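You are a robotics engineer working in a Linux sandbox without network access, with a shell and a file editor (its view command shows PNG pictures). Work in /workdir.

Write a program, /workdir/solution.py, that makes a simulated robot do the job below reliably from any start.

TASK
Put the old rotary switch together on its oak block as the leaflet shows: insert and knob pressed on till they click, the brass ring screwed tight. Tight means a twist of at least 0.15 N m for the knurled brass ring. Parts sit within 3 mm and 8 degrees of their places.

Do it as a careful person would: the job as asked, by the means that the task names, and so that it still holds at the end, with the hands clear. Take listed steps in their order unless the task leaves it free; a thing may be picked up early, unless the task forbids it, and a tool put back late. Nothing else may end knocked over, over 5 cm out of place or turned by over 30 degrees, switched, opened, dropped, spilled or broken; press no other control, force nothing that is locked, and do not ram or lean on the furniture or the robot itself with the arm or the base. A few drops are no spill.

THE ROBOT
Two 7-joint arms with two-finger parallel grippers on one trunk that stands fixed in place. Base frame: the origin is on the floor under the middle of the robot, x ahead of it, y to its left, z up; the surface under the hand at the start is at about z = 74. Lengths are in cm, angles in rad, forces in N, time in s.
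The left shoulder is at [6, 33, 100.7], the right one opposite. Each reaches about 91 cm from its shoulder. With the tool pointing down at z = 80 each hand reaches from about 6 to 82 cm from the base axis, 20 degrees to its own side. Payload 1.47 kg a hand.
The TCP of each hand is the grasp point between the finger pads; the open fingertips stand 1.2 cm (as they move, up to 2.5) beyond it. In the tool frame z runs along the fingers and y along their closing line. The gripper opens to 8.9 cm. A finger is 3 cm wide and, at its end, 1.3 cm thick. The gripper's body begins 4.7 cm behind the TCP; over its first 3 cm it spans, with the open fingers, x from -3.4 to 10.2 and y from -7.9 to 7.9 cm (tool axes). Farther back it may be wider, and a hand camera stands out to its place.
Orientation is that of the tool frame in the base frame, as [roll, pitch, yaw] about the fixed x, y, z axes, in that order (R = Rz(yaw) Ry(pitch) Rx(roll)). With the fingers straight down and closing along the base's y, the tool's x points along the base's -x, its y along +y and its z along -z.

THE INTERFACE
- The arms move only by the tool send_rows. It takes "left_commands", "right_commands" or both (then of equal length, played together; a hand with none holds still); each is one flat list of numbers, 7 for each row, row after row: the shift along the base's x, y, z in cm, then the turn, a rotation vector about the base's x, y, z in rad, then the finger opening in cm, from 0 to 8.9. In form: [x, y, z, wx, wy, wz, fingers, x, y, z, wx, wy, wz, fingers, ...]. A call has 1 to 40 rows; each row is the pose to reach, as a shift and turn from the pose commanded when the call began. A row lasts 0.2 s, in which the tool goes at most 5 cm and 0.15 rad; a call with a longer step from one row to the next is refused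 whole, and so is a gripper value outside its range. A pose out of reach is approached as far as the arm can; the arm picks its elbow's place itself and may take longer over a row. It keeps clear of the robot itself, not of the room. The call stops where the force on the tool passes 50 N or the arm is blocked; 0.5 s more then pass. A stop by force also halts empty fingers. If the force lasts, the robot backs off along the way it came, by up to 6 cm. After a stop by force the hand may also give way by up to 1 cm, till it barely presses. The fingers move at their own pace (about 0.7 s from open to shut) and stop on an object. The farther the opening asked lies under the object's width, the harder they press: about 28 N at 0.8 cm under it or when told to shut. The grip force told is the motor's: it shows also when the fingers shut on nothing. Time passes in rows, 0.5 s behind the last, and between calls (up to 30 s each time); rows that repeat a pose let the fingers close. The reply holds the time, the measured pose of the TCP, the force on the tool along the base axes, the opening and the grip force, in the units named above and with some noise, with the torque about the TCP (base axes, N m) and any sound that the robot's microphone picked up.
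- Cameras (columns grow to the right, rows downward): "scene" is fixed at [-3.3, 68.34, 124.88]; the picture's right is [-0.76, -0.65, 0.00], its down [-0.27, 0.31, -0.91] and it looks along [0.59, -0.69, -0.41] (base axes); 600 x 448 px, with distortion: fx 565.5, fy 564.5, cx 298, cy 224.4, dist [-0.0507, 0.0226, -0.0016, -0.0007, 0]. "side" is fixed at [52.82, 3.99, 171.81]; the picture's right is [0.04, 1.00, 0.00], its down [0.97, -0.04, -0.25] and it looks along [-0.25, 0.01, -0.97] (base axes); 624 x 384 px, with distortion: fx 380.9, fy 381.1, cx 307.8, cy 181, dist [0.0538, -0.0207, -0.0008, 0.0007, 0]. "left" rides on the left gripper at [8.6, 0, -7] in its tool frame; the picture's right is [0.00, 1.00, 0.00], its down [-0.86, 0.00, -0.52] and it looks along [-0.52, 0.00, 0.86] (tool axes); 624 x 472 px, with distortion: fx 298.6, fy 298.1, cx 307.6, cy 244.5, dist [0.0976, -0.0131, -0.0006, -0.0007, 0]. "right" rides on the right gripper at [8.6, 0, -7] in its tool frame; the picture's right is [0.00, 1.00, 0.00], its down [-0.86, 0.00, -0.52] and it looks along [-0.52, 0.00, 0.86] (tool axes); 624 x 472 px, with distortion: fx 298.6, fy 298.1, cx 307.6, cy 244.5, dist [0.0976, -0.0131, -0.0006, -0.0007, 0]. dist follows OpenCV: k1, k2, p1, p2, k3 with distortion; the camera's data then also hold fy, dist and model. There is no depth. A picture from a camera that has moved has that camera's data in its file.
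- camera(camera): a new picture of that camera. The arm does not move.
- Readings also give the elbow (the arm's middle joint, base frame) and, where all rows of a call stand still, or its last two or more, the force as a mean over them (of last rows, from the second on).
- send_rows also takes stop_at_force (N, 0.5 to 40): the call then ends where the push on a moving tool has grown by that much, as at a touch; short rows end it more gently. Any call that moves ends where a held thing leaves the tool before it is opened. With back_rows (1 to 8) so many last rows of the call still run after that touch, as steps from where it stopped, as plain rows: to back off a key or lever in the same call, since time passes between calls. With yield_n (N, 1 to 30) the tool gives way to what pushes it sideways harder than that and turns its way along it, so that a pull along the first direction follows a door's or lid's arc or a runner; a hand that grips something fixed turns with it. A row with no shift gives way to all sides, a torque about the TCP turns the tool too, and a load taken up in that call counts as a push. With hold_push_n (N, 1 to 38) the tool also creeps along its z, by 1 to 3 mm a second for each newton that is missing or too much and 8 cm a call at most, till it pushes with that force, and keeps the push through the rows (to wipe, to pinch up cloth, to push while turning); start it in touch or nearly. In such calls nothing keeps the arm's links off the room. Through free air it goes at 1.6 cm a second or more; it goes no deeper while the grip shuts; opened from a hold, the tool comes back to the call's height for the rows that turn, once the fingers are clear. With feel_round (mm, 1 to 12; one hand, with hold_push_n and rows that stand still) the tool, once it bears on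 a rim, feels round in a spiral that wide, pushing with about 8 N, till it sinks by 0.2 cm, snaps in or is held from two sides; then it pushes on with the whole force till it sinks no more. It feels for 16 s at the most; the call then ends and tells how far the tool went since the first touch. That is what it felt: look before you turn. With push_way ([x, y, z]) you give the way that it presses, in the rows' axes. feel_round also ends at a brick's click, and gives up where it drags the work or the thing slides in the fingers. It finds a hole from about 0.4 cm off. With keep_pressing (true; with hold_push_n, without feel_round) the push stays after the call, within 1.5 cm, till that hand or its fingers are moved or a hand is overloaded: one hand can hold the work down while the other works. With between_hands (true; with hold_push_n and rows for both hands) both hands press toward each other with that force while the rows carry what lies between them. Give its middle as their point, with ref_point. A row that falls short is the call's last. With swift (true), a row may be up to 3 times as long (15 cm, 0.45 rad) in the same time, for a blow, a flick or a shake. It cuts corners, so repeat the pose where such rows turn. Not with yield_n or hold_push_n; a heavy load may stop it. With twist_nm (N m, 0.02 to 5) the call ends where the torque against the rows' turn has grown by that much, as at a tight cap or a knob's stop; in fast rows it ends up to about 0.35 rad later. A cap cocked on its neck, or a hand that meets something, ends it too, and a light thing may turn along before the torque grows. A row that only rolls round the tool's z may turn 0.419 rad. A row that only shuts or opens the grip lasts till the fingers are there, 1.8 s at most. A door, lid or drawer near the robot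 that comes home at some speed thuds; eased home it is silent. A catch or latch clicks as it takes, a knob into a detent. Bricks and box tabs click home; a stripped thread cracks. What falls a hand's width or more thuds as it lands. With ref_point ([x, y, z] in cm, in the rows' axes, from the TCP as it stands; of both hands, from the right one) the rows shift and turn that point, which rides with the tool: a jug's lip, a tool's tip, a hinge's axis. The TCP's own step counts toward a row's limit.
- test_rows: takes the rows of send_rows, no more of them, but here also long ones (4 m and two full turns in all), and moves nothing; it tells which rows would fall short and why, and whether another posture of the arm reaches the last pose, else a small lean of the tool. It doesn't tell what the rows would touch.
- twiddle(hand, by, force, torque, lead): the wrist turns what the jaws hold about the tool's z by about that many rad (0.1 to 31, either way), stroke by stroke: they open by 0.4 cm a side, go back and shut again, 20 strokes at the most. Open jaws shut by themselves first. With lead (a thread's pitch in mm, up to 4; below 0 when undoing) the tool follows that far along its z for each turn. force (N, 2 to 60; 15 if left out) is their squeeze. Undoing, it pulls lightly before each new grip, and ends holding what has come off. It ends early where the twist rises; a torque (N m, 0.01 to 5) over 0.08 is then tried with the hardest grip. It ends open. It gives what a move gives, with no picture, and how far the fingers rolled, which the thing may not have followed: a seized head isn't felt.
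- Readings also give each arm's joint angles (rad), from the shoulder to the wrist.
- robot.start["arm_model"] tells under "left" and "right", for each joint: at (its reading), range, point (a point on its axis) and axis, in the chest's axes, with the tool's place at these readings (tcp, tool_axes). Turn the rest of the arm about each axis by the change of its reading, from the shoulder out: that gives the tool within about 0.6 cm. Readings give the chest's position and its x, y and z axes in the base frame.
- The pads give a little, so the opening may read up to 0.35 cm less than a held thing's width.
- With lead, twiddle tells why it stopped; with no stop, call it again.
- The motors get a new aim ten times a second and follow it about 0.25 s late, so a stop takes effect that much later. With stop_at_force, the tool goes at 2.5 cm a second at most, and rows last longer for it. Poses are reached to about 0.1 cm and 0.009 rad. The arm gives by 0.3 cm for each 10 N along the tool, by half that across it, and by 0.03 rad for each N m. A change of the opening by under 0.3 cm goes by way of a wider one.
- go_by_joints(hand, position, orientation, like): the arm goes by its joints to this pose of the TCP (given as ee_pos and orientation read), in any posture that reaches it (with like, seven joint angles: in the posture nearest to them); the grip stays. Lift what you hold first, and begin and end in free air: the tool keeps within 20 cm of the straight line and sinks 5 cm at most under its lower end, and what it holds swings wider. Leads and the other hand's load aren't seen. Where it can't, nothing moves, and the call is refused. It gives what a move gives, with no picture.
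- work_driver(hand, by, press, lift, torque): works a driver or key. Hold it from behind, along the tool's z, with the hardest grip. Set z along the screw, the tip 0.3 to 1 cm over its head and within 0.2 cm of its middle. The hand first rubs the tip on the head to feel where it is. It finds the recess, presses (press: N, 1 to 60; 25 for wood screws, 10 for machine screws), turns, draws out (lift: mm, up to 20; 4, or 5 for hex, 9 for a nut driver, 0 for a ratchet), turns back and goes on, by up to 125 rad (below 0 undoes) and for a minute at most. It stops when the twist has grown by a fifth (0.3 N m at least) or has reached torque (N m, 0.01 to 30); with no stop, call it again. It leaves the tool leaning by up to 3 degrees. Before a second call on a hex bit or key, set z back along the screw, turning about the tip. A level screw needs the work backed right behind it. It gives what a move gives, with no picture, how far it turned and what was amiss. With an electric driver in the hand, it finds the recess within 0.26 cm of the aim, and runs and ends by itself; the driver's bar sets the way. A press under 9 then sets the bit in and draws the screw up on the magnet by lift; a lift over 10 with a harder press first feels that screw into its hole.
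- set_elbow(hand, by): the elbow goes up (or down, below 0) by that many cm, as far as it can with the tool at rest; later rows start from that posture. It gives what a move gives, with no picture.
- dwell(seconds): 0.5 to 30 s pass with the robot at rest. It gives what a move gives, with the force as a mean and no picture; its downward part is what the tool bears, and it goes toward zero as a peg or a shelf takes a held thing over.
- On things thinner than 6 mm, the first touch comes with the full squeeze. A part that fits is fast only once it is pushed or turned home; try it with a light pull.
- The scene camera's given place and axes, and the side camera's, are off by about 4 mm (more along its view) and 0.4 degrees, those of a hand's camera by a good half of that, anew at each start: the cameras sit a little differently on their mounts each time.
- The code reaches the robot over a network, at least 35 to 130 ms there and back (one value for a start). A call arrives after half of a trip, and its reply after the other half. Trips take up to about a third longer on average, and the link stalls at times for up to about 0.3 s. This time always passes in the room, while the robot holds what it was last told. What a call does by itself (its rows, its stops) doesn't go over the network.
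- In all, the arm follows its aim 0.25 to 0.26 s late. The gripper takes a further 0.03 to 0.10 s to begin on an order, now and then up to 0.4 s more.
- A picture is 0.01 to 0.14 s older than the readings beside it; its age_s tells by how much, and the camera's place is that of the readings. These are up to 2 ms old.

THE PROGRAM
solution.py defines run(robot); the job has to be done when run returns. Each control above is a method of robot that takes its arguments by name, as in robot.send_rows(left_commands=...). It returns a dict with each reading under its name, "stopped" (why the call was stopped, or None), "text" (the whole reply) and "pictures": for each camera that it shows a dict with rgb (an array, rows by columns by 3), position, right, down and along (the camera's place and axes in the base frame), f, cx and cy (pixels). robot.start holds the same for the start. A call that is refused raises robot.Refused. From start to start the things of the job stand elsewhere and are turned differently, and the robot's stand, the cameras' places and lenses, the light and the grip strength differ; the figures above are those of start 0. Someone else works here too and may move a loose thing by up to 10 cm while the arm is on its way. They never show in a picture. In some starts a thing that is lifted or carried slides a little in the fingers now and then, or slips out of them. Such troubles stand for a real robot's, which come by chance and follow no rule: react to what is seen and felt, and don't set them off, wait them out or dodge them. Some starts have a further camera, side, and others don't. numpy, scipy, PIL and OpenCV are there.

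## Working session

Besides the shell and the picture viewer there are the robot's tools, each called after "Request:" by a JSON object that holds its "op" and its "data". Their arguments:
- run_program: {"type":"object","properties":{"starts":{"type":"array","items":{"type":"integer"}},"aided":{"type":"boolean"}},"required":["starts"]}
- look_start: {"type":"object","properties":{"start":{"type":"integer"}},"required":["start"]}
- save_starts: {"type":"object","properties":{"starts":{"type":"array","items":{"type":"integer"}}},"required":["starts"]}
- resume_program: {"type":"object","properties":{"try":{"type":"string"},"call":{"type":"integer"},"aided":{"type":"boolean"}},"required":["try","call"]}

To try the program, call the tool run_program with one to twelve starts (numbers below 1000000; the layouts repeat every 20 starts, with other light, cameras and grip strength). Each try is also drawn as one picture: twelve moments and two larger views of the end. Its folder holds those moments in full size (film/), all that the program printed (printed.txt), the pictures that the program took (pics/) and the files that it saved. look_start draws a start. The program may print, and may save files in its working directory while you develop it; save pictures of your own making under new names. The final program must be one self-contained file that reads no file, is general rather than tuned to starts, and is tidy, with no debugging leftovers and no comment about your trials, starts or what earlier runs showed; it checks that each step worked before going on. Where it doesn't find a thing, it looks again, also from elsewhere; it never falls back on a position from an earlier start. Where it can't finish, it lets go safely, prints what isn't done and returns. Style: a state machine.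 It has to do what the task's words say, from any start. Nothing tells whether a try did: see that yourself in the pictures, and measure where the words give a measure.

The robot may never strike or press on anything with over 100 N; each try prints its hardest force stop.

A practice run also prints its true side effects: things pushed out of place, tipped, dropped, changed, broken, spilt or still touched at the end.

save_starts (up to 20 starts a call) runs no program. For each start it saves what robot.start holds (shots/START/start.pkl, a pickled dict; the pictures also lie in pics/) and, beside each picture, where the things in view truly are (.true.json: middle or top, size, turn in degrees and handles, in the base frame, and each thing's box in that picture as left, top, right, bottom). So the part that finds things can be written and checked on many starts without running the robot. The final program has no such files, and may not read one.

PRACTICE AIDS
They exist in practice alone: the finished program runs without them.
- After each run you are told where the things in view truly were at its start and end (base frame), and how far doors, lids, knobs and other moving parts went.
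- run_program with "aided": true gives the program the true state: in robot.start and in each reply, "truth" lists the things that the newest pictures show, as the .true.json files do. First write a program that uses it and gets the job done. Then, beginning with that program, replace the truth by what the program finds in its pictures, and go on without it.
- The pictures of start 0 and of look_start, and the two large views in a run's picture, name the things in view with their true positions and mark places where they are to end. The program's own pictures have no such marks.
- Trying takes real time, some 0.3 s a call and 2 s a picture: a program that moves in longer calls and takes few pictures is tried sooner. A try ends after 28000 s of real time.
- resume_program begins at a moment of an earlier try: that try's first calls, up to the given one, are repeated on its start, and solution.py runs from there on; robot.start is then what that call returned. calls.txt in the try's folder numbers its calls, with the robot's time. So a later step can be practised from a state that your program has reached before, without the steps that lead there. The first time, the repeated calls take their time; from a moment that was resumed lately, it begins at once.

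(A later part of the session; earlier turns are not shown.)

```bash
cd /workdir && cat src/b_vision.py
```

```text
# ---------------------------------------------------------------- pictures

CELL = 0.25
CORNER = np.array([14.0, -66.0])
GRID = np.stack(np.meshgrid(np.arange(280), np.arange(500), indexing="ij"), -1) * CELL + CORNER


def paint(canvas, outline, value):
    cv2.fillConvexPoly(canvas, cv2.convexHull(np.round(np.clip(outline, -2000, 2000) * 8).astype(np.int32)),
                       int(value), shift=3)


def disc(radius):
    return cv2.getStructuringElement(cv2.MORPH_ELLIPSE, (2 * round(radius) + 1,) * 2)


class View:
    """One picture of a hand's camera, with each pixel's colour class."""

    def __init__(self, picture, hand, tool, opening):
        self.hand, self.tool, self.fingers = hand, tool, finger_shape(opening)
        self.f = np.array([picture["f"], picture.get("fy", picture["f"])])
        self.centre = np.array([picture["cx"], picture["cy"]])
        self.dist = np.array(picture.get("dist", np.zeros(5)), float)
        rgb = picture["rgb"].astype(np.float32)
        r, g, b = rgb.transpose(2, 0, 1)
        self.channels = np.dstack([(r + g + b) / 3, 2 * (r - g), g - b])
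        self.colours = self.classify(rgb)

    def classify(self, rgb):
        covered = np.zeros(rgb.shape[:2], np.uint8)
        for piece in self.fingers:
            paint(covered, self.project(self.tool(piece.points)), 1)
        r, g, b = np.log(cv2.GaussianBlur(rgb, (0, 0), 1.0) + 6).transpose(2, 0, 1)
        hue = np.dstack([r - g, g - b])
        sample = hue[covered == 0][::7]
        sample = sample[abs(sample[:, 0] - np.percentile(sample[:, 0], 20)) < 0.03]
        hue -= np.median(sample, axis=0)
        colours = np.argmin([((hue - known) ** 2).sum(2) for known in HUES.values()], axis=0).astype(np.uint8)
        colours[cv2.dilate(covered, disc(3)) > 0] = COLOUR["unknown"]
        return colours

    @property
    def camera(self):
        return self.tool @ self.hand.mount

    def pixels(self, local):
        x, y = (local[:, :2] / np.maximum(local[:, 2:], 0.1)).T
        k1, k2, p1, p2, k3 = self.dist
        r2 = np.minimum(x * x + y * y, 3.0)
        s = 1 + r2 * (k1 + r2 * (k2 + r2 * k3))
        bent = np.c_[x * s + 2 * p1 * x * y + p2 * (r2 + 2 * x * x), y * s + p1 * (r2 + 2 * y * y) + 2 * p2 * x * y]
        return bent * self.f + self.centre

    def project(self, points):
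        return self.pixels(self.camera.inverse()(np.atleast_2d(points)))

    def inside(self, uv, margin=4):
        size = np.array(self.colours.shape[::-1])
        return ((uv > margin) & (uv < size - 1 - margin)).all(1)

    def reaches(self, point, span):
        """Shrinking search widths in pixels, from a span in cm at this point."""
        width = span * self.f[0] / np.linalg.norm(point - self.camera.p)
        return np.geomspace(np.clip(width, 4, 16), 2, 5).round()

    def plan(self, height):
        """The colours as if seen from straight above, at this height over the table."""
        points = np.c_[GRID.reshape(-1, 2), np.full(GRID[..., 0].size, TABLE + height)]
        uv = np.clip(self.project(points), -9, 2000).reshape(GRID.shape).astype(np.float32)
        return cv2.remap(self.colours, uv, None, cv2.INTER_NEAREST, borderValue=COLOUR["unknown"])

    def hidden(self, points, bodies, own=None):
        out = np.zeros(len(points), bool)
        for pieces, pose in [(self.fingers, self.tool)] + [(SHAPES[n], p) for n, p in bodies.items()]:
            back = pose.inverse()
            eye, local = back(self.camera.p), back(points)
            for piece in pieces:
                if piece.solid and piece is not own:
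                    out |= piece.hides(eye, local)
        return out

    def outline(self, name, bodies, step=2.5):
        """The visible points of a thing's outline: in its own frame, in the picture, and their normals there."""
        pose, found = bodies[name], []
        to_camera = self.camera.inverse() @ pose
        for piece in SHAPES[name]:
            if not piece.traced:
                continue
            local = to_camera(piece.points)
            flat = (local[:, :2] / np.maximum(local[:, 2:], 0.1) * self.f).astype(np.float32)
            a = cv2.convexHull(flat, returnPoints=False).ravel()
            b = np.roll(a, -1)
            length = np.linalg.norm(flat[b] - flat[a], axis=1)
            run = np.r_[0, np.cumsum(length)]
            at = np.arange(0.5, min(run[-1], 3000), step)
            k = np.searchsorted(run, at, "right") - 1
            along = piece.points[b[k]] - piece.points[a[k]]
            points = piece.points[a[k]] + along * ((at - run[k]) / length[k])[:, None]
            along /= np.linalg.norm(along, axis=1, keepdims=True)
            found.append(np.c_[points, along][~self.hidden(pose(points), bodies, piece)])
        points, along = np.hsplit(np.vstack(found), 2)
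        uv = self.pixels(to_camera(points))
        t = self.pixels(to_camera(points + 0.01 * along)) - uv
        t /= np.linalg.norm(t, axis=1, keepdims=True) + 1e-9
        keep = self.inside(uv)
        return points[keep], uv[keep], np.c_[t[:, 1], -t[:, 0]][keep]

    def edges(self, uv, normal, reach):
        """How far along its normal each point is from the picture's nearest strong edge, and whether there is one."""
        s = np.arange(-reach - 2, reach + 2.01, 0.5)
        across = uv[:, None] + s[:, None] * normal[:, None]
        side = np.c_[-normal[:, 1], normal[:, 0]][:, None]
        profile = sum(cv2.remap(self.channels, (across + k * side).astype(np.float32), None, cv2.INTER_CUBIC,
                                borderMode=cv2.BORDER_REPLICATE) for k in (-1, 0, 1)) / 3
        slope = 2 * np.linalg.norm(gaussian_filter1d(profile, 1.2, axis=1, order=1), axis=2)
        peak = np.zeros(slope.shape, bool)
        peak[:, 4:-4] = (slope[:, 4:-4] >= slope[:, 3:-5]) & (slope[:, 4:-4] > slope[:, 5:-3])
        score = np.where(peak, slope * np.exp(-0.5 * (s / reach) ** 2), 0)
        i, row = np.clip(score.argmax(1), 1, len(s) - 2), np.arange(len(uv))
        a, b, c = slope[row, i - 1], slope[row, i], slope[row, i + 1]
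        return s[i] + 0.25 * (a - c) / np.minimum(a - 2 * b + c, -1e-6), score.max(1) > 3

    def agreement(self, names, bodies):
        """How well these things' visible area has their colours, with table round it; 0 if too little shows."""
        unknown = COLOUR["unknown"]
        drawn, whole = np.full(self.colours.shape, unknown, np.uint8), 0.0
        solid, others, above = (np.zeros_like(drawn) for _ in range(3))
        for name, pose in ((name, bodies[name]) for name in SHAPES if name in bodies):
            for piece in SHAPES[name]:
                uv = self.project(pose(piece.points))
                if name in names:
                    paint(drawn, uv, piece.colour)
                    paint(solid, uv, 1)
                    whole = max(whole, cv2.contourArea(cv2.convexHull(uv.astype(np.float32))))
                else:
                    paint(above if pose.p[2] > bodies[names[0]].p[2] + 1 else others, uv, 1)
        visible = (self.colours != unknown) & (above == 0)
        shown = visible & (drawn != unknown)
        rim = visible & (cv2.dilate(solid, disc(8)) > cv2.dilate(solid | others, disc(4)))
        if shown.sum() < max(30, 0.4 * whole):
            return 0.0
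        inner = KINSHIP[drawn[shown], self.colours[shown]].mean()
        return min(inner, (self.colours[rim] == COLOUR["table"]).mean() + 0.2) if rim.sum() > 50 else inner

    def patches(self, name, bodies):
        """The place and the area of each patch that has a part's colour and belongs to none of these bodies."""
        own = SHAPES[name][0].colour
        kin = [COLOUR["white"], COLOUR["cream"]] if own in (COLOUR["white"], COLOUR["cream"]) else [own]
        mask = np.isin(self.colours, kin).astype(np.uint8)
        for piece, pose in ((piece, pose) for other, pose in bodies.items() for piece in SHAPES[other]):
            if piece.colour in kin:
                paint(mask, self.project(pose(piece.points)), 0)
        _, _, stats, middles = cv2.connectedComponentsWithStats(cv2.morphologyEx(mask, cv2.MORPH_OPEN, disc(1)))
        for area, middle in zip(stats[1:, cv2.CC_STAT_AREA], middles[1:]):
            flat = cv2.undistortPoints(((middle - self.centre) / self.f)[None, None], np.eye(3), self.dist)
            ray = self.camera.R @ np.r_[flat.ravel(), 1]
            depth = (self.camera.p[2] - TABLE - 1.5) / max(-ray[2], 0.1)
            yield self.camera.p + depth * ray, area * depth ** 2 / self.f.prod() / np.linalg.norm(ray)

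    def sample(self, points, bodies):
        """The mean brightness, redness and yellowness at those of the points that show; not a number if none does."""
        uv = self.project(points)
        uv = uv[self.inside(uv) & ~self.hidden(points + 0.1 * UP, bodies)]
        if not len(uv):
            return np.full(3, np.nan)
        return cv2.remap(self.channels, uv[None].astype(np.float32), None, cv2.INTER_LINEAR)[0].mean(0)


def kinship():
    """How well a seen colour class stands for an expected one."""
    table = np.eye(len(COLOUR), dtype=np.float32)
    for a, b in (("white", "cream"), ("oak", "brass"), ("oak", "brown")):
        table[COLOUR[a], COLOUR[b]] = table[COLOUR[b], COLOUR[a]] = 0.4
    table[COLOUR["oak"], COLOUR["brown"]] = 0.9
    return table


KINSHIP = kinship()

# How freely a fit may shift along and turn about x, y and z.
LEVEL = (1.0, 1.0, 1e-4, 1e-4, 1e-4, 0.5)
ROUGHLY_LEVEL = (1.0, 1.0, 0.2, 1e-4, 1e-4, 0.5)
STACKED = (0.05, 0.05, 1.0, 1e-4, 1e-4, 0.3)
IN_HAND = (0.005, 0.05, 1.0, 0.01, 0.1, 0.1)
FREE = (1.0, 1.0, 1.0, 0.5, 0.5, 0.5)


def fit(views, names, bodies, span, freedom=LEVEL, axes=np.eye(3), calibrate=False):
    """Move the named bodies as one until their outlines lie on the pictures' edges, sought within span.

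    Returns the bodies and the share of the outline that found an edge; the share near the axis must keep up with it.
    With calibrate the camera's mount is fitted too.
    """
    bodies, hand = dict(bodies), views[0].hand
    prior = 1 / np.r_[freedom, [0.4] * 3, [0.006] * 3][:12 if calibrate else 6] ** 2
    moved = np.zeros(len(prior))
    for reach in views[0].reaches(bodies[names[0]].p, span):
        matches, central = [], []
        for view in views:
            for name in names:
                points, uv, normal = view.outline(name, bodies)
                if len(points):
                    offset, seen = view.edges(uv, normal, reach)
                    matches.append((view, name, points[seen], (uv + offset[:, None] * normal)[seen], normal[seen]))
                    central += [np.c_[np.linalg.norm(points[:, :2], axis=1) < 2.75, seen]]
        if sum(len(match[2]) for match in matches) < 12:
            return bodies, 0.0
        for _ in range(3):
            pivot, rows, errors = bodies[names[0]].p, [], []
            for view, name, points, target, normal in matches:
                camera, world = view.camera, bodies[name](points)
                local = camera.inverse()(world)
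                uv = view.pixels(local)
                g = np.stack([((view.pixels(local + e) - uv) * normal).sum(1) for e in np.eye(3) * 1e-4], 1) / 1e-4
                w = g @ camera.R.T
                rows.append(np.c_[w @ axes, np.cross(world - pivot, w) @ axes, -g, np.cross(g, local)])
                errors.append(((uv - target) * normal).sum(1))
            J, error = np.vstack(rows)[:, :len(prior)], np.concatenate(errors)
            weight = 1 / (1 + (error / max(0.4, reach / 5)) ** 2)
            normal_matrix = J.T @ (J * weight[:, None]) + np.diag(prior)
            step = -np.linalg.solve(normal_matrix, J.T @ (weight * error) + prior * moved)
            moved += step
            turn = rot(axes @ step[3:6])
            motion = Pose(pivot + axes @ step[:3] - turn @ pivot, turn)
            bodies.update({name: motion @ bodies[name] for name in names})
            if calibrate:
                hand.mount = hand.mount @ Pose(step[6:9], rot(step[9:]))
    central, matched = np.vstack(central).T
    matched[matched] = abs(error) < 1.5
    return bodies, float(min(matched.mean(), matched[central].mean() + 0.25 if central.sum() > 30 else 1))


def candidates(plan, group, yaws, count=3):
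    """Places (x, y, yaw) where the plan has the colours of a group of bodies, with bare table round them."""
    reach = max(np.linalg.norm(pose(piece.points)[:, :2], axis=1).max() for n, pose in group.items() for piece in SHAPES[n])
    half, unknown = int((reach + 2) / CELL), COLOUR["unknown"]
    likeness = KINSHIP[:, plan]
    best, best_yaw = np.zeros(plan.shape, np.float32), np.zeros(plan.shape)
    for yaw in yaws:
        drawn, solid = np.full((2 * half + 1,) * 2, unknown, np.uint8), np.zeros((2 * half + 1,) * 2, np.uint8)
        for name, pose in group.items():
            for piece in SHAPES[name]:
                outline = (upright([0, 0, 0], yaw) @ pose)(piece.points)[:, 1::-1] / CELL + half
                paint(drawn, outline, piece.colour)
                paint(solid, outline, 1)
        rim = (cv2.dilate(solid, disc(1.75 / CELL)) - cv2.dilate(solid, disc(0.75 / CELL))).astype(np.float32)
        inner = sum(cv2.filter2D(likeness[c], -1, (drawn == c).astype(np.float32))
                    for c in np.unique(drawn) if c != unknown) / (drawn != unknown).sum()
        around = likeness[COLOUR["table"]] + 0.4 * likeness[unknown]
        score = inner * cv2.filter2D(around, -1, rim / rim.sum())
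        best_yaw[score > best] = yaw
        best = np.maximum(best, score)
    found = []
    while len(found) < count and best.max() > 0.2:
        cell = np.unravel_index(best.argmax(), best.shape)
        found.append((*GRID[cell], best_yaw[cell]))
        best[np.linalg.norm(GRID - GRID[cell], axis=2) < min(reach, 3)] = 0
    return found


def attitudes(views, name, spot, count=6, swarm=250):
    """Different poses of a part near a spot that keep it within its colours in all the pictures, by a random climb."""
    pieces, random = [piece for piece in SHAPES[name] if piece.solid], np.random.default_rng(0)
    cloud = np.vstack([piece.points[::len(piece.points) // 40 * 2 + 1] for piece in pieces])
    centre, likeness = cloud.mean(0), KINSHIP[[piece.colour for piece in pieces]].max(0)
    likeness[COLOUR["unknown"]] = 0.4
    fields = [sum(cv2.GaussianBlur(likeness[view.colours], (0, 0), blur) for blur in (1.5, 4, 15)) for view in views]

    def rate(places, turns):
        points = ((cloud - centre) @ turns.transpose(0, 2, 1) + places[:, None]).reshape(-1, 3)
        maps = (view.project(points).reshape(swarm, -1, 2).astype(np.float32) for view in views)
        return sum(cv2.remap(field, uv, None, cv2.INTER_LINEAR).mean(1) for field, uv in zip(fields, maps))

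    places, turns, scores = np.tile(spot, (swarm, 1)), np.tile(np.eye(3), (swarm, 1, 1)), np.zeros(swarm)
    for spread in np.r_[2, 2, np.geomspace(1, 0.05, 90)]:
        new_places = places + random.normal(0, spread, (swarm, 3))
        new_turns = Rotation.from_rotvec(random.normal(0, spread, (swarm, 3))).as_matrix() @ turns
        new_scores = rate(new_places, new_turns)
        better = new_scores > scores
        places[better], turns[better], scores[better] = new_places[better], new_turns[better], new_scores[better]
    found, axes = [], slice(0 if name == "knob" else 2, 3)
    for pose in (Pose(places[k] - turns[k] @ centre, turns[k]) for k in np.argsort(-scores)):
        if len(found) < count and all(np.linalg.norm(pose.p - other.p) > 1
                                      or abs(np.diag(pose.R.T @ other.R)[axes]).min() < 0.9 for other in found):
            found.append(pose)
    return found
```

```bash
cd /workdir && cat src/c_scene.py
```

```text
# ---------------------------------------------------------------- what is known of the table

TALLEST = 27.5
HALF_WIDTH = 55.0
LEAN_BACK = np.array([0.4, 0.0, 0.0])


def turn_to_holes(view, insert):
    """Turn the insert so that its holes lie on dark spots in white, with the brass terminals between them."""
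    holes, terminals = box((-1.51, 1.51), (0,), (1.58,)), box((0,), (-1.55, 1.55), (1.9,))
    beside = box((-1.42, 1.42), (-0.52, 0.52), (1.58,))

    def likeness(pose):
        dark, white, brass = (view.sample(pose(points), {"insert": pose}) for points in (holes, beside, terminals))
        return np.nan_to_num(white[0] - dark[0] + 2 * (brass[2] - dark[2]), nan=-np.inf)

    return max((upright(insert.p, yaw) for yaw in np.arange(0, np.pi, 0.05)), key=likeness)


def lacks_hole(view, bodies):
    """Whether the place of the bare block's dark hole shows plain wood, as when the block is seen wrong way round."""
    hole_, wood = (view.sample(bodies["block"](points), bodies)[0]
                   for points in (box((-0.15, 0.15), (-0.15, 0.15), (2,)), box((-1, 0, 1), (-1.6, 1.6), (2,))))
    return hole_ > 0.4 * wood


class Scene:
    """Where the things were last seen, which of them are on the block, and where the table is bare."""

    def __init__(self):
        self.bodies, self.stack, self.missing = {}, ["block"], set(SHAPES)
        self.bare = np.zeros(GRID.shape[:2], bool)
        self.room = np.zeros(self.bare.shape, np.float32)

    @property
    def present(self):
        return {name: pose for name, pose in self.bodies.items() if name not in self.missing or name in self.stack}

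    def on_axis(self, height):
        return self.bodies["block"].shifted(UP * height)

    def on_block(self, name):
        return self.bodies["block"].inverse() @ self.bodies[name]

    def sits(self, name):
        """Whether a part was measured where it comes to rest on the switch."""
        found = self.on_block(name)
        return (np.hypot(*found.p[:2]) < 0.3 and abs(found.p[2] - PARTS[name].rest) < 0.22 and found.tilt < 0.1
                and (name != "knob" or abs(wrap(found.yaw, np.pi)) < 0.12))

    def lose(self, name):
        self.missing.add(name)
        self.stack = [other for other in self.stack if other != name]

    def put_on(self, name, height):
        self.bodies[name] = self.on_axis(height)
        self.missing.discard(name)
        self.stack += [name] * (name not in self.stack)

    def note_table(self, view):
        """Extend the map of the distance to anything tall or unseen; small islands on the table are low things."""
        self.bare |= view.plan(0) == COLOUR["table"]
        near_edge = GRID[..., 0] < 30
        blocked = cv2.morphologyEx((~self.bare & ~near_edge).astype(np.uint8), cv2.MORPH_OPEN, disc(5.5 / CELL))
        blocked |= cv2.dilate(blocked, disc(1.5 / CELL)) & ~self.bare
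        outside, inside = (cv2.distanceTransform(area, cv2.DIST_L2, 5) for area in (1 - blocked, blocked))
        self.room = (outside - inside) * CELL

    def room_at(self, points):
        cells = np.clip(np.round((points[..., :2] - CORNER) / CELL).astype(int), 0, np.array(self.bare.shape) - 1)
        return self.room[cells[..., 0], cells[..., 1]]

    def headroom(self, tool, opening):
        """The hand's distance from tall things and walls. The leaflet leans back, so there is more room higher up."""
        balls = hand_balls(opening)
        centres, radii = tool(balls[:, :3]), balls[:, 3]
        heights = centres[:, 2] - TABLE
        beside = self.room_at(centres - np.outer(heights, LEAN_BACK))
        return float((np.minimum(np.maximum(beside, heights - TALLEST), HALF_WIDTH - abs(centres[:, 1])) - radii).min())

    def clearance(self, tool, opening, but=()):
        """The hand's distance from tall things and from the block and the parts."""
        balls = hand_balls(opening)
        gaps = [(piece.distance((pose.inverse() @ tool)(balls[:, :3])) - balls[:, 3]).min()
                for name, pose in self.present.items() if name not in but for piece in SHAPES[name] if piece.solid]
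        return min([self.headroom(tool, opening) - 1, *gaps])

    def group(self, name):
        return self.stack if name == "block" else [name]

    def judge(self, view, name, guess, span, freedom=None):
        """Fit a thing from a guess and rate the result by its edges and its colours."""
        names = self.group(name)
        rough = name == "block" and not view.hand.calibrated
        freedom = freedom or (ROUGHLY_LEVEL if rough else LEVEL)
        bodies, quality = fit([view], names, {**self.present, **guess}, span, freedom)
        if name == "insert" and quality > 0.5:
            bodies[name] = turn_to_holes(view, bodies[name])
            bodies, quality = fit([view], names, bodies, 0.15, freedom)
        if names == ["block"] and lacks_hole(view, bodies):
            quality /= 2
        score = float(min(quality, view.agreement(names, bodies) + 0.1))
        sunk = UP * (TABLE - bodies[name].p[2]) * rough
        return score, {n: bodies[n].shifted(sunk) for n in names}

    def accept(self, name, results, least):
        score, bodies = max(results, key=lambda result: result[0], default=(0.0, {}))
        if score > least:
            self.bodies.update(bodies)
            self.missing.discard(name)
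        return score > least

    def follow(self, view, name, span=0.7, carried=()):
        """Measure a thing near its last place. Returns whether it is there."""
        results, last = [], self.bodies[name]
        for turn in (0, -0.1, 0.1) if name == "block" else (0,):
            motion = last @ upright([0, 0, 0], turn) @ last.inverse()
            guess = dict(carried, **{n: motion @ self.bodies[n] for n in self.group(name)})
            results.append(self.judge(view, name, guess, span))
            if results[-1][0] > 0.8:
                break
        return self.accept(name, results, 0.55)

    def search(self, view, name):
        """Look for a thing on the table in the whole picture. Returns whether it was found."""
        group, yaws, turns = {name: Pose()}, [0.0], [0.0]
        if name == "block":
            middle = upright([-4.2, 0, 0])
            group = {n: middle @ self.bodies[name].inverse() @ self.bodies[n] for n in self.stack[1:]}
            group, yaws, turns = {name: middle, **group}, np.arange(0, np.pi, 0.1), [0, np.pi]
        elif name == "knob":
            yaws, turns = np.arange(0, np.pi, 0.26), [0, -0.5, 0.5]
        results = []
        for x, y, yaw in candidates(view.plan(1.0 if name == "ring" else 1.7), group, yaws):
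            for turn in turns:
                guess = {n: upright([x, y, TABLE], yaw + turn) @ pose for n, pose in group.items()}
                results.append(self.judge(view, name, guess, 1.0))
            if max(score for score, _ in results) > 0.85:
                break
        if name != "block" and "block" not in self.missing:
            results = [result for result in results if self.gap_to_block([result[1][name].p + UP]) > 0.5]
        return self.accept(name, results, 0.7)

    def gap_to_block(self, points):
        local = self.bodies["block"].inverse()(points)
        return min(piece.distance(local).min() for piece in SHAPES["block"] if piece.solid)

    def search_stack(self, view, name):
        """Look for a part on the switch's axis, between its entry and its rest. Returns whether it is there."""
        heights = np.linspace(PARTS[name].seat, PARTS[name].entry, 5)
        results = [self.judge(view, name, {name: self.on_axis(height)}, 0.4, STACKED) for height in heights]
        return self.accept(name, results, 0.6)

    def strays(self, view, name):
        """Places on the table where a part may lie anyhow, the likeliest first."""
        size, last = ConvexHull(CLOUDS[name]).area / 5, self.bodies.get(name, Pose(view.camera.p)).p
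        others = {other: pose for other, pose in self.present.items() if other != name}
        spots = [(abs(np.log(area / size)) + np.linalg.norm((spot - last)[:2]) / 15, tuple(spot))
                 for spot, area in view.patches(name, others)
                 if 0.2 < area / size < 2.5 and self.room_at(spot) > 0 and spot[0] > 18 and abs(spot[1]) < HALF_WIDTH]
        return [np.array(spot) for _, spot in sorted(spots)]

    def search_anyhow(self, views, name, spot):
        """Look for a part near a spot in any attitude, in pictures from several sides. Returns whether it is there."""
        results = []
        for guess in attitudes(views, name, spot):
            if name == "ring" and guess.tilt > np.pi / 2:
                guess = guess @ RING_TURNED_OVER
            bodies, quality = fit(views, [name], {**self.present, name: guess}, 0.4, FREE)
            colour = np.sort([view.agreement([name], bodies) for view in views])[-2:].mean()
            pose = bodies[name]
            cloud = pose(CLOUDS[name])
            low = cloud[:, 2].min() - TABLE
            if low < -0.5 or low > 0.6 and self.gap_to_block(cloud - UP * low) > 0.5:
                continue
            if name == "ring" and name in self.bodies and pose.R[:, 2] @ self.bodies[name].R[:, 2] < -0.7:
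                pose = pose @ RING_TURNED_OVER
            if pose.tilt < 0.1:
                pose = upright([*pose.p[:2], TABLE if low < 0.6 else pose.p[2]], pose.yaw)
            results.append((min(quality, colour + 0.15), {name: pose}))
        return self.accept(name, results, 0.55)
```

```bash
cd /workdir && cat src/d_hand.py
```

```text
# ---------------------------------------------------------------- the arms

CRUISE = TABLE + 12
ABOVE_ALL = TABLE + 31
WRIST_RANGE = 2.85
GIVE = np.array([0.015, 0.015, 0.03])


class Setback(Exception):
    """A step did not go as planned."""


class Hand:
    """One arm with its gripper and its camera. The aim is the commanded pose, which the readings show with some play."""

    def __init__(self, robot, name, scene, sounds):
        self.robot, self.name, self.scene, self.sounds, self.reading = robot, name, scene, sounds, robot.start
        self.side = 1 if name == "left" else -1
        self.model = robot.start["arm_model"][name]
        self.chest = Pose(robot.start["chest position"], np.transpose(robot.start["chest axes"]))
        self.shoulder = self.chest(self.model["point"][0])
        self.aim, self.asked = self.pose, min(8.9, self.opening)
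        picture = robot.start["pictures"][name]
        axes = Rotation.from_matrix(np.c_[picture["right"], picture["down"], picture["along"]]).as_matrix()
        self.mount, self.calibrated = self.pose.inverse() @ Pose(picture["position"], axes), False
        self.refused = []

    def read(self, what):
        return np.array(self.reading[f"{self.name}_{what}"], float)

    @property
    def pose(self):
        return Pose(self.read("ee_pos"), Rotation.from_euler("xyz", self.read("orientation")).as_matrix())

    @property
    def opening(self):
        return float(self.read("opening"))

    @property
    def push(self):
        return float(self.read("contact_force")[2])

    @property
    def twist(self):
        return float(self.read("wrist_torque")[2])

    @property
    def holding(self):
        return self.opening > self.asked + 0.6

    def holds(self, width):
        return self.holding and abs(self.opening - width) < 0.4

    def distance(self, p):
        return float(np.linalg.norm((p - self.shoulder)[:2]))

    def bearing(self, p):
        return float(np.arctan2(p[1] - self.shoulder[1], p[0] - self.shoulder[0]))

    def wrist(self, pose):
        """The last joint's angle for a pose: 0 with the camera facing back from beyond the hand."""
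        return wrap(pose.yaw - self.bearing(pose.p) - np.pi)

    def posed(self, p, wrist, lean=0.0):
        return pointing_down(p, self.bearing(p) + np.pi + wrist, lean)

    def viewing(self, spot, wrist, lean, distance):
        """The pose whose camera has a spot in the middle of its picture."""
        pose = self.posed(spot, wrist, lean)
        return pose.shifted(spot - pose(self.mount([0, 0, distance])))

    @property
    def parking(self):
        return self.posed([*self.shoulder[:2] + (20, 6 * self.side), ABOVE_ALL], 0.0)

    def reaches(self, pose):
        """Whether the arm can take this pose, clear of itself and of the other hand where that one parks."""
        joint, camera = pose([0, 0, -24.7]), pose(self.mount.p)
        stretch = np.hypot(self.distance(joint) - 7.6, joint[2] - self.shoulder[2])
        other = self.parking.p[:2] * (1, -1)
        return (stretch < 62 and self.distance(joint) > 17 and self.distance(camera) > 13
                and min(np.linalg.norm(point[:2] - other) for point in (pose.p, joint)) > 19
                and abs(self.wrist(pose)) < WRIST_RANGE
                and all(np.linalg.norm((camera - bad(self.mount.p))[:2]) > 3 for bad in self.refused))

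    def look(self):
        return View(self.robot.camera(camera=self.name)["pictures"][self.name], self, self.pose, self.opening)

    def note(self, reply):
        """Take in a reply. Returns whether a stop came that was asked for; any other stop is a setback."""
        self.reading, stop = reply, reply["stopped"]
        for line in reply["text"].splitlines():
            if line.startswith("heard"):
                self.sounds.update(re.findall(r"[a-z]+", line))
        if stop:
            self.aim = self.pose.shifted(-GIVE * self.read("contact_force"))
            if "asked" not in stop:
                raise Setback(stop)
        return bool(stop)

    def send(self, rows, **options):
        """Play rows of a shift and a turn each. Returns whether a touch or a twist ended them early."""
        flat = [float(value) for row in rows for value in (*row, self.asked)]
        if self.note(self.robot.send_rows(**{self.name + "_commands": flat}, **options)):
            return True
        aim = Pose(self.aim.p + rows[-1][:3], rot(rows[-1][3:]) @ self.aim.R)
        gap = self.pose.p - GIVE * self.read("contact_force") - aim.p
        share = 1.0 if "hold_push_n" in options or np.linalg.norm(gap) > 0.6 else 0.4
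        self.aim = Pose(aim.p + share * gap, rot(share * rotvec(self.pose.R @ aim.R.T)) @ aim.R)
        return False

    def move(self, goal, step=3.0, **options):
        """A short straight move."""
        whole = np.r_[goal.p - self.aim.p, rotvec(goal.R @ self.aim.R.T)]
        count = min(int(max(np.linalg.norm(whole[:3]) / step, np.linalg.norm(whole[3:]) / 0.13)) + 1, 38)
        return self.send([whole * min(1, k / count) for k in range(1, count + 3)], **options)

    def rise(self, z, step=3.0):
        if self.aim.p[2] < z - 0.3:
            self.move(self.aim.at_height(z), step)

    def roll(self, angle, step=0.4, **options):
        count = int(abs(angle) / step) + 1
        return self.send([np.r_[0, 0, 0, UP * angle * min(1, k / count)] for k in range(1, count + 3)], **options)

    def press(self, force):
        self.send([np.zeros(6)] * 5, hold_push_n=force)

    def settle(self, goal, within):
        """The arm lands a little differently each time: ask for the pose until it is near enough."""
        for _ in range(8):
            if np.linalg.norm((goal.p - self.pose.p)[:2]) < within:
                break
            self.move(goal)

    def grip(self, opening):
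        self.asked = float(np.clip(opening, 0, 8.9))
        self.send([np.zeros(6)] * 2)

    def stations(self, corners, spacing):
        """Poses at most this far apart along corners that are given as (x, y, z, wrist, lean)."""
        poses = []
        for a, b in zip(corners, corners[1:]):
            count = int(np.ceil(np.linalg.norm((b - a) * (1, 1, 1, 6, 25)) / spacing))
            poses += [self.posed(c[:3], *c[3:]) for c in np.linspace(a, b, count + 1)[1:]]
        return poses

    def travel(self, goal):
        """Go up, across and down on the lowest clear way; the wrist turns under way, or else first or last."""
        joint = self.side * self.read("joint angles")[6]
        ways = []
        for level in np.linspace(CRUISE, ABOVE_ALL, 4):
            start, end = (pose.at_height(max(pose.p[2], level)) for pose in (self.aim, goal))
            a = np.r_[start.p, joint + wrap(self.wrist(start) - joint), start.lean]
            b = np.r_[end.p, self.wrist(end), end.lean]
            if self.reaches(end):
                ways += [[a, b], [a, np.r_[a[:3], b[3:]], b], [a, np.r_[b[:3], a[3:]], b]]
        if not ways:
            raise Setback("out of reach")
        way = max(ways, key=lambda corners: min([2.5] + [self.scene.headroom(pose, self.opening)
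                                                         for pose in self.stations(corners, 2)]))
        self.rise(way[0][2])
        try:
            for pose in self.stations(way, 13):
                self.swing(pose)
        except self.robot.Refused:
            self.refused = self.refused[-3:] + [goal]
            raise
        if goal.p[2] < self.aim.p[2] - 0.3:
            self.move(goal)

    def forward(self, joints):
        """The tool's pose at these joint angles."""
        pose = Pose(self.model["tcp"], np.transpose(self.model["tool_axes"]))
        for point, axis, turn in list(zip(self.model["point"], self.model["axis"], joints - self.model["at"]))[::-1]:
            pose = Pose(point, rot(np.multiply(axis, turn))) @ pose.shifted(-np.array(point))
        return self.chest @ pose

    def swing(self, pose):
        """Go to a pose by the joints, with the upper arm untwisted so that the elbow stays in."""
        def miss(joints):
            reached = self.forward(joints)
            return np.r_[(reached.p - pose.p) / 30, rotvec(reached.R @ pose.R.T), joints[2]]

        guess = self.read("joint angles")
        guess[[0, 2, 4, 6]] = -self.side * self.bearing(pose.p), 0, 0, self.side * self.wrist(pose)
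        self.note(self.robot.go_by_joints(hand=self.name, position=pose.p.tolist(),
                                          orientation=Rotation.from_matrix(pose.R).as_euler("xyz").tolist(),
                                          like=least_squares(miss, guess, method="lm").x.tolist()))
        self.aim = pose
```

```bash
cd /workdir && cat src/e_job.py
```

```text
# ---------------------------------------------------------------- the job

HOVER = 9.2
TRIES, VISITS = 14, 40

PITCH = 0.1
FREE_TURNS = 5.75
STROKE = 4.2
TIGHT, FIRM = 0.17, 0.28


class State(Enum):
    SURVEY = auto()
    LOCATE = auto()
    CALIBRATE = auto()
    GRASP = auto()
    REGRIP = auto()
    SET_DOWN = auto()
    ALIGN = auto()
    SEAT = auto()
    INSPECT = auto()
    SCREW = auto()
    TIGHTEN = auto()
    PROVE = auto()
    CHECK = auto()
    RECOVER = auto()
    STOP = auto()


class Job:
    """The state machine: each state is a method that does a step, checks it and returns the next state."""

    def __init__(self, robot):
        self.robot, self.scene, self.sounds = robot, Scene(), Counter()
        self.hands = [Hand(robot, name, self.scene, self.sounds) for name in ("left", "right")]
        self.hand = None
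        self.steps = ["insert", "cover", "ring", "screw", "knob", "check"]
        self.setbacks, self.visits, self.doubts = Counter(), Counter(), []
        self.held = None  # the part's pose in the fingers
        self.put_back = None  # the hand's lean at which the held part is to go back on the table
        self.astray = False  # the part may lie anyhow
        self.released = False  # the part was let go on the switch
        self.turns, self.proofs = 0.0, []

    def run(self):
        state = State.SURVEY
        while state is not State.STOP and self.setbacks[self.step] < TRIES and self.visits[self.step, state] < VISITS:
            self.visits[self.step, state] += 1
            try:
                state = getattr(self, state.name.lower())()
            except (Setback, self.robot.Refused) as reason:
                print(f"{self.step}: {reason}")
                self.setbacks[self.step] += 1
                state = State.RECOVER
        self.let_go()
        left = self.doubts + self.steps
        print("Not done: " + ", ".join(left) if left else "The switch is put together.")

    @property
    def step(self):
        return self.steps[0]

    @property
    def clicks(self):
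        return self.sounds["snap"] - self.sounds["pop"]

    @property
    def block(self):
        return self.scene.bodies["block"]

    def advance(self):
        self.steps.pop(0)
        self.released = False
        return State.LOCATE if self.steps else State.STOP

    # -- finding things

    def survey(self):
        for hand in self.hands:
            self.take_stock(View(self.robot.start["pictures"][hand.name], hand, hand.pose, hand.opening))
        for hand in self.hands:
            hand.travel(hand.parking)
            self.take_stock(hand.look())
        return State.LOCATE

    def take_stock(self, view):
        self.scene.note_table(view)
        for name in sorted(self.scene.missing):
            if name != self.step or not (self.astray or self.held):
                self.scene.search(view, name)

    def use(self, hand):
        if self.hand not in (None, hand):
            self.hand.travel(self.hand.parking)
        self.hand = hand

    def sight(self, name):
        """Measure a thing in a new picture, wherever it is in it."""
        view = self.hand.look()
        if not (self.scene.follow(view, name) or self.scene.search(view, name)):
            self.scene.missing.add(name)
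            raise Setback(f"the {name} is not in sight")
        return view

    def lookouts(self, name):
        """Hands and poses to look from: at the thing's last place first, then all over the table."""
        spots = [(40, 0), (40, -28), (40, 28), (58, -25), (58, 25), (28, 0)]
        if name in self.scene.bodies:
            spots.insert(0, self.scene.bodies[name].p[:2])
        for wrists in ((2.5, -2.5), (1.2, -1.2, 0.0)):
            for spot in (np.r_[spot, TABLE] for spot in spots):
                hands = [self.hand] if self.held else \
                    sorted(self.hands, key=lambda hand: hand.distance(spot) - 15 * (hand is self.hand))
                for wrist in wrists:
                    poses = [(hand, hand.viewing(spot, wrist, 0, 44)) for hand in hands]
                    yield from [(hand, pose) for hand, pose in poses
                                if hand.reaches(pose) and self.scene.headroom(pose, hand.opening) > 1][:1]

    def look_round(self, spot):
        """Pictures of a spot from several sides."""
        hand, views = self.hand, []
        hand.grip(8.9)
        for wrist, lean in ((2.5, 0), (1.5, 0.35), (0.5, 0), (1.2, -0.25)):
            poses = [hand.viewing(spot, side * wrist, lean, distance)
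                     for side in (hand.side, -hand.side) for distance in (21, 25)]
            poses = [pose for pose in poses if hand.reaches(pose) and self.scene.clearance(pose, hand.opening) > 1]
            if poses:
                hand.travel(poses[0])
                views.append(hand.look())
        return views

    def find(self, name):
        """Look for a missing thing from place to place; for a part, also examine the patches of its colour."""
        scene, lookouts, tried = self.scene, self.lookouts(name), []
        while name in scene.missing:
            hand, pose = next(lookouts, (None, None))
            if hand is None:
                self.setbacks[self.step] += TRIES // 3
                self.astray = False
                raise Setback(f"the {name} is nowhere to be seen")
            self.use(hand)
            hand.travel(pose)
            view = hand.look()
            self.take_stock(view)
            for spot in scene.strays(view, name)[:2] if name in PARTS else ():
                if name in scene.missing and sum(np.linalg.norm(spot - other) < 3 for other in tried) < 2:
                    tried.append(spot)
                    self.use(max(self.hands, key=lambda hand: (self.within_reach(hand, spot), hand.calibrated)))
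                    views = self.look_round(spot)
                    if len(views) > 1 and scene.search_anyhow(views, name, spot):
                        self.astray = False

    def within_reach(self, hand, p):
        return hand.reaches(hand.posed([*p[:2], CRUISE + 2], 0.0))

    def locate(self):
        """Make sure of the things for this step, and choose the hand."""
        if self.put_back is not None:
            return State.SET_DOWN
        needed = ["block"] + [self.step] * (self.step in PARTS and not self.released and not self.held)
        for name in needed:
            self.find(name)
        if not self.held:
            places = [self.scene.bodies[name].p for name in needed]
            coming = [self.block.p] + [pose.p for pose in self.scene.present.values()]
            self.use(max(self.hands, key=lambda hand: ([self.within_reach(hand, p) for p in reversed(places)],
                                                       hand.calibrated, -max(map(hand.distance, coming)))))
        if not self.within_reach(self.hand, self.block.p):
            if not self.held and len(needed) == 1:
                raise Setback("the block is out of reach")
            self.put_back = 0.0 if self.held else None
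            return State.SET_DOWN if self.held else State.GRASP
        if not self.hand.calibrated and not self.held:
            return State.CALIBRATE
        if self.step not in PARTS:
            return State[self.step.upper()]
        return State.INSPECT if self.released else State.ALIGN if self.held else State.GRASP

    def calibrate(self):
        """Find how the camera sits on the gripper, from pictures of the block taken from several sides."""
        hand, mount, views = self.hand, self.hand.mount, self.look_round(self.block([1.5, 0, 2]))
        for view in views:
            if not self.scene.follow(view, "block"):
                self.scene.search(view, "block")
        bodies, quality = fit(views, self.scene.stack, self.scene.present, 1.0, calibrate=True)
        if quality < 0.85:
            hand.mount = mount
            self.scene.missing.add("block")
            raise Setback("the pictures of the block disagree")
        self.scene.bodies.update(bodies)
        hand.calibrated = True
        return State.LOCATE

    # -- moving the parts

    def best_pose(self, p, yaws, opening, but):
        """Of the tool poses with these yaws at a place, the one with room for the hand and an easy wrist."""
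        hand = self.hand
        poses = [pose for pose in (pointing_down(p, yaw) for yaw in yaws) if hand.reaches(pose)]
        if not poses:
            raise Setback("out of reach")
        return max(poses, key=lambda pose: min(2.0, self.scene.clearance(pose, opening, but))
                   - 0.2 * abs(abs(hand.wrist(pose)) - 1.9))

    def grasp_pose(self):
        part, body = PARTS[self.step], self.scene.bodies[self.step]
        turns = {"insert": np.pi / 2 + np.linspace(-0.6, 0.6, 5), "knob": [0.0]}.get(self.step, np.arange(0, np.pi, 0.2))
        yaws = np.add.outer([body.yaw, body.yaw + np.pi], turns).ravel()
        return self.best_pose(body.p + UP * (part.tip + fingertip(part.width)), yaws, part.width + 2, [self.step])

    def grasp(self):
        hand, name, part, bodies = self.hand, self.step, PARTS[self.step], self.scene.bodies
        hand.grip(part.width + 2)
        for _ in range(3):
            goal, expected = self.grasp_pose(), bodies[name]
            if expected.tilt > 0.1 or self.scene.clearance(goal, part.width + 2, [name]) < 0.1:
                return State.REGRIP
            hand.travel(goal.at_height(max(goal.p[2] + 6, CRUISE + 2)))
            self.sight(name)
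            shift, turn = bodies[name].p - expected.p, wrap(bodies[name].yaw - expected.yaw, np.pi) * part.keyed
            if np.linalg.norm(shift) < 1.5 and abs(turn) < 0.3:
                break
        else:
            raise Setback(f"the {name} does not keep still")
        goal = pointing_down(goal.p + shift, goal.yaw + turn)
        hand.move(goal.at_height(max(goal.p[2] + 3, CRUISE - 3)))
        if hand.move(goal, 0.5, stop_at_force=4):
            raise Setback("the fingers met something")
        hand.settle(goal, 0.1)
        if not self.scene.follow(hand.look(), name, 0.4):
            raise Setback(f"the {name} is not between the fingers")
        hand.grip(part.width - 1.5)
        if not hand.holds(part.width):
            raise Setback(f"the fingers did not close on the {name}")
        return self.lift()

    def regrip(self):
        """Take a part that lies askew or hemmed in, in order to set it down better."""
        hand, name = self.hand, self.step
        for goal, width, lean in regrips(name, self.scene.bodies[name]):
            if all(hand.reaches(pose) and self.scene.clearance(pose, width + play, [name]) > 0.1
                   for pose, play in ((goal, 1.2), (goal, 0), (goal.shifted(2 * UP), 1.2), (goal.at_height(CRUISE), 1.2))):
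                break
        else:
            raise Setback(f"there is no room to take the {name}")
        hand.grip(width + 1.2)
        hand.travel(goal.at_height(CRUISE))
        hand.settle(goal.at_height(CRUISE), 0.1)
        if hand.move(goal, 0.4, stop_at_force=4) and hand.pose.p[2] > goal.p[2] + 0.3:
            raise Setback("the fingers met something")
        hand.grip(0)
        if not hand.holding:
            raise Setback(f"the fingers did not close on the {name}")
        self.put_back = lean
        return self.lift()

    def lift(self):
        hand = self.hand
        self.held = hand.pose.inverse() @ self.scene.bodies[self.step]
        self.scene.lose(self.step)
        hand.rise(hand.aim.p[2] + 1.5, 0.5)
        hand.rise(CRUISE)
        return State.LOCATE

    def measure_held(self, view):
        """Measure the part in the fingers, where it may have slid down."""
        name, tool, best = self.step, view.tool, 0.4
        if not self.hand.holds(PARTS[name].width):
            raise Setback(f"the {name} has left the fingers")
        guesses = [tool @ self.held.shifted([0, -self.held.p[1], slide]) for slide in (0, 0.4, 0.8, 1.2)]
        for guess in guesses:
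            bodies, quality = fit([view], [name], {name: guess}, 0.25, IN_HAND, tool.R)
            if quality > best + 0.03:
                best, self.held = quality, tool.inverse() @ bodies[name]

    def carrying(self, foot, yaw):
        """The tool pose with this yaw that brings the held part's foot to a place."""
        tool = pointing_down([0, 0, 0], yaw)
        return tool.shifted(foot - tool(self.held.p))

    def set_down(self):
        """Put the held part on a free spot of the table, if possible one that both hands reach."""
        hand, name, scene, lean = self.hand, self.step, self.scene, self.put_back
        height = max(reach_down(hand.opening, lean), -(pointing_down([0, 0, 0], 0, lean) @ self.held)(CLOUDS[name])[:, 2].min())
        poses = [hand.posed([x, y, TABLE + height], wrist, lean)
                 for x in range(32, 56, 4) for y in range(-32, 33, 4) for wrist in (-2, -1, 0, 1, 2)]

        def merit(pose):
            return (min(5, scene.clearance(pose, 8.9), scene.clearance(pose, 0))
                    + 1.5 * all(self.within_reach(other, pose.p) for other in self.hands)
                    - 0.02 * np.linalg.norm(pose.p - hand.aim.p) - 0.5 * abs(hand.wrist(pose)) * lean)

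        goal = max((pose for pose in poses if hand.reaches(pose) and hand.reaches(pose.at_height(CRUISE))), key=merit)
        hand.travel(goal.at_height(CRUISE))
        hand.move(goal.shifted(2.5 * UP))
        hand.move(goal.shifted(-0.5 * UP), 0.2, stop_at_force=3)
        if hand.pose.p[2] > goal.p[2] + 1.8:
            raise Setback(f"found no footing for the {name}")
        scene.bodies[name] = hand.pose @ self.held
        self.held, self.put_back, self.astray = None, None, True
        hand.grip(hand.opening + 2)
        hand.rise(CRUISE)
        return State.LOCATE

    def turn_to_fit(self):
        return wrap(self.block.yaw - (self.hand.pose @ self.held).yaw, np.pi) * PARTS[self.step].keyed

    def align(self):
        """Bring the part just over its place, measuring it and the block in the same pictures."""
        hand, part, axis = self.hand, PARTS[self.step], self.block.p
        yaws = hand.pose.yaw + self.turn_to_fit() + np.arange(0, 2 * np.pi, np.pi if part.keyed else 0.2)
        yaw = self.best_pose(axis + UP * (part.rest + self.held.p[2]), yaws, part.width + 1.5, self.scene.stack).yaw
        hand.travel(self.carrying(axis + UP * HOVER, yaw))
        hand.move(self.carrying(axis + UP * min(HOVER, part.entry + 3), yaw))
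        for within in (0.3, 0.06):
            view = hand.look()
            self.measure_held(view)
            if not self.scene.follow(view, "block", carried={self.step: hand.pose @ self.held}):
                self.scene.missing.add("block")
                raise Setback("the block is not under the hand")
            goal = self.carrying(self.block.p + UP * (part.entry + 0.5), hand.pose.yaw + self.turn_to_fit())
            hand.move(goal, 1.5)
            hand.settle(goal, within)
        return State.SEAT

    def seat(self):
        """Lower the part till it bears, nudging it past lead-ins, and press a keyed one till it clicks."""
        hand, name, part = self.hand, self.step, PARTS[self.step]
        home, snaps = hand.aim.at_height(TABLE + part.rest + self.held.p[2]), self.sounds["snap"]
        for _ in range(3):
            touched = hand.move(home.shifted(-0.5 * UP), 0.15, stop_at_force=4)
            if not touched or hand.pose.p[2] < home.p[2] + 0.4:
                break
            hand.move(hand.aim.shifted(-0.4 * UP), 0.07)
            if hand.push > 4:
                break
        if name == "ring" and not touched:
            self.held, self.put_back = self.held @ RING_TURNED_OVER, 0.0
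            raise Setback("the ring slides over its thread, so it is upside down")
        if hand.pose.p[2] > home.p[2] + 0.4 or not touched:
            raise Setback(f"the {name} did not go on")
        for _ in range(8 * part.keyed):
            if self.sounds["snap"] == snaps and hand.push < 15:
                hand.move(hand.aim.shifted(-0.15 * UP), 0.1)
        if part.keyed and self.sounds["snap"] == snaps:
            raise Setback(f"the {name} did not click")
        hand.grip(part.width + 1.6)
        self.held, self.released = None, True
        self.scene.put_on(name, part.rest)
        return State.INSPECT

    def inspect(self):
        """See that the part sits where it should; if one picture leaves a doubt, look from all sides."""
        name, part, scene = self.step, PARTS[self.step], self.scene
        self.hand.rise(CRUISE + 1)
        scene.put_on(name, part.rest)
        if not (scene.search_stack(self.sight("block"), name) and scene.sits(name)):
            scene.lose(name)
            self.astray = True
            self.find(name)
        if scene.sits(name):
            scene.put_on(name, part.rest)
            return self.advance()
        print(f"{name}: it does not sit in its place")
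        if name == "ring" and np.linalg.norm(scene.on_block(name).p - UP * part.seat) < 0.3:
            scene.bodies[name] = scene.bodies[name] @ RING_TURNED_OVER
        self.released = False
        return State.LOCATE

    # -- the ring

    def grip_ring(self, wrist):
        """Close the fingers round the ring, clear of the cover, with the wrist at this angle."""
        hand, scene, ring = self.hand, self.scene, PARTS["ring"]
        height = TABLE + ring.seat + 0.45 + fingertip(ring.width)
        scene.put_on("ring", max(ring.seat, ring.rest - PITCH * self.turns))
        if hand.asked != ring.width + 1.3:
            hand.grip(ring.width + 1.3)
        if np.linalg.norm(self.block.at_height(height).p - hand.aim.p) < 1:
            hand.roll(wrist - hand.wrist(hand.aim))
        else:
            hand.travel(hand.posed(self.block.at_height(CRUISE).p, wrist))
            self.sight("block")
            if np.linalg.norm((self.block.p - hand.aim.p)[:2]) > 1:
                raise Setback("the block has moved")
            if hand.move(hand.posed(self.block.at_height(height).p, wrist), 0.5, stop_at_force=4):
                raise Setback("the fingers met something")
        if not scene.follow(hand.look(), "block"):
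            raise Setback("the ring is not between the fingers")
        goal = hand.posed(self.block.at_height(height).p, wrist)
        hand.move(goal)
        hand.settle(goal, 0.1)
        hand.grip(0)
        if not hand.holds(ring.width):
            raise Setback("the fingers did not close on the ring")

    def screw(self):
        """Run the ring down by one long, light stroke, stopping short of its seat so that the block does not turn."""
        hand = self.hand
        if self.turns > FREE_TURNS - 0.1:
            return State.TIGHTEN
        self.grip_ring(STROKE / 2)
        try:
            hand.roll(-min(STROKE, (FREE_TURNS - self.turns) * 2 * np.pi), 0.35, hold_push_n=3, twist_nm=0.1)
        finally:
            self.turns += (STROKE / 2 - hand.wrist(hand.pose)) / (2 * np.pi)
        hand.grip(PARTS["ring"].width + 1.3)
        return State.SCREW

    def release_ring(self):
        self.hand.press(1)
        self.hand.grip(PARTS["ring"].width + 1.3)
        self.hand.rise(CRUISE)

    def tighten(self):
        """One slow stroke up to a firm twist, pushing down hard so that the block stays put."""
        hand, twists, push = self.hand, [0.0], 22
        self.grip_ring(STROKE / 2)
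        hand.press(push)
        while len(twists) < 32 and np.mean(twists[-2:]) < FIRM and sum(twist > TIGHT for twist in twists) < 5:
            hand.roll(-0.1, 0.06, hold_push_n=push)
            twists.append(hand.twist)
        self.release_ring()
        self.turns += 0.5
        if len(twists) == 32:
            raise Setback("the ring still turns freely")
        return State.PROVE

    def prove(self):
        """Under a hard push the fingers slide onto the cover and rub on it. So measure the twist under a light one."""
        hand, twists, push = self.hand, [0.0, 0.0], 10
        clear = TABLE + PARTS["ring"].seat + fingertip(PARTS["ring"].width) + 0.1
        self.grip_ring(STROKE / 2 - 0.25 * (len(self.proofs) % 3))
        hand.press(push)
        while len(twists) < 14 and sorted(twists)[-2] < TIGHT:
            hand.roll(-0.04, hold_push_n=push)
            if hand.pose.p[2] < clear:
                break
            twists.append(hand.twist)
        self.release_ring()
        self.proofs.append(np.mean(sorted(twists)[-2:]))
        if max(self.proofs) < TIGHT:
            if len(self.proofs) < 6:
                return State.PROVE if len(self.proofs) % 2 else State.TIGHTEN
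            self.doubts.append(f"the ring's twist (only {max(self.proofs):.2f} N m was felt)")
        self.sight("block")
        return self.advance()

    # -- the clicks

    def press_on(self, height, opening):
        """Press the fingertips on the switch at this height over the table, across the knob's wing."""
        hand = self.hand
        hand.grip(opening)
        yaws = hand.bearing(self.block.p) + np.arange(0.5, 2 * np.pi, 0.5)
        hand.travel(self.best_pose(self.block.p + UP * 14, yaws, opening, ()))
        self.sight("block")
        place = self.block.p + UP * (height + fingertip(opening))
        goal = self.best_pose(place, self.block.yaw + np.array([0, np.pi]), opening, self.scene.stack)
        hand.travel(goal.at_height(CRUISE + 1))
        hand.settle(goal.at_height(CRUISE + 1), 0.12)
        if hand.move(goal.shifted(-0.7 * UP), 0.25, stop_at_force=4):
            hand.move(hand.aim.shifted(-0.3 * UP), 0.1)
        hand.move(hand.aim.shifted(UP), 0.3)
        hand.rise(CRUISE + 1)

    def check(self):
        """Work on the ring or the knob can spring the insert from its pins: press it home again by the cover."""
        self.press_on(PARTS["ring"].seat, PARTS["ring"].width + 1.1)
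        if self.clicks < 2 and self.setbacks[self.step]:
            self.press_on(PARTS["knob"].seat + 2.5, 0)
        if self.clicks < 2:
            self.setbacks[self.step] += TRIES // 4
            raise Setback("a part was heard to come loose and has not clicked again")
        return self.advance()

    # -- when things go wrong

    def back_off(self):
        """Get back into free air, with the part if it is still in the fingers."""
        hand = self.hand
        if self.held and not hand.holding:
            self.scene.bodies[self.step] = hand.pose @ self.held
            self.held, self.put_back, self.astray = None, None, True
        if not self.held:
            hand.grip(hand.opening + 1.5)
        hand.rise(CRUISE + 1)

    def recover(self):
        """Trust a loose part's place no longer, and take a fresh grip on a held one that keeps failing."""
        if self.hand is None:
            return State.SURVEY
        self.back_off()
        if self.held and self.put_back is None and self.setbacks[self.step] % 3 == 2:
            self.put_back = 0.0
        if self.step in PARTS and not self.released and self.step not in self.scene.missing:
            self.scene.lose(self.step)
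            self.astray = True
        return State.LOCATE

    def let_go(self):
        """Put down what is held and take the hand away."""
        for _ in range(3 if self.hand else 0):
            try:
                self.back_off()
                if self.held:
                    self.put_back = self.put_back or 0.0
                    self.set_down()
                self.hand.travel(self.hand.parking)
                return
            except (Setback, self.robot.Refused) as reason:
                print(f"letting go: {reason}")


def run(robot):
    Job(robot).run()
```

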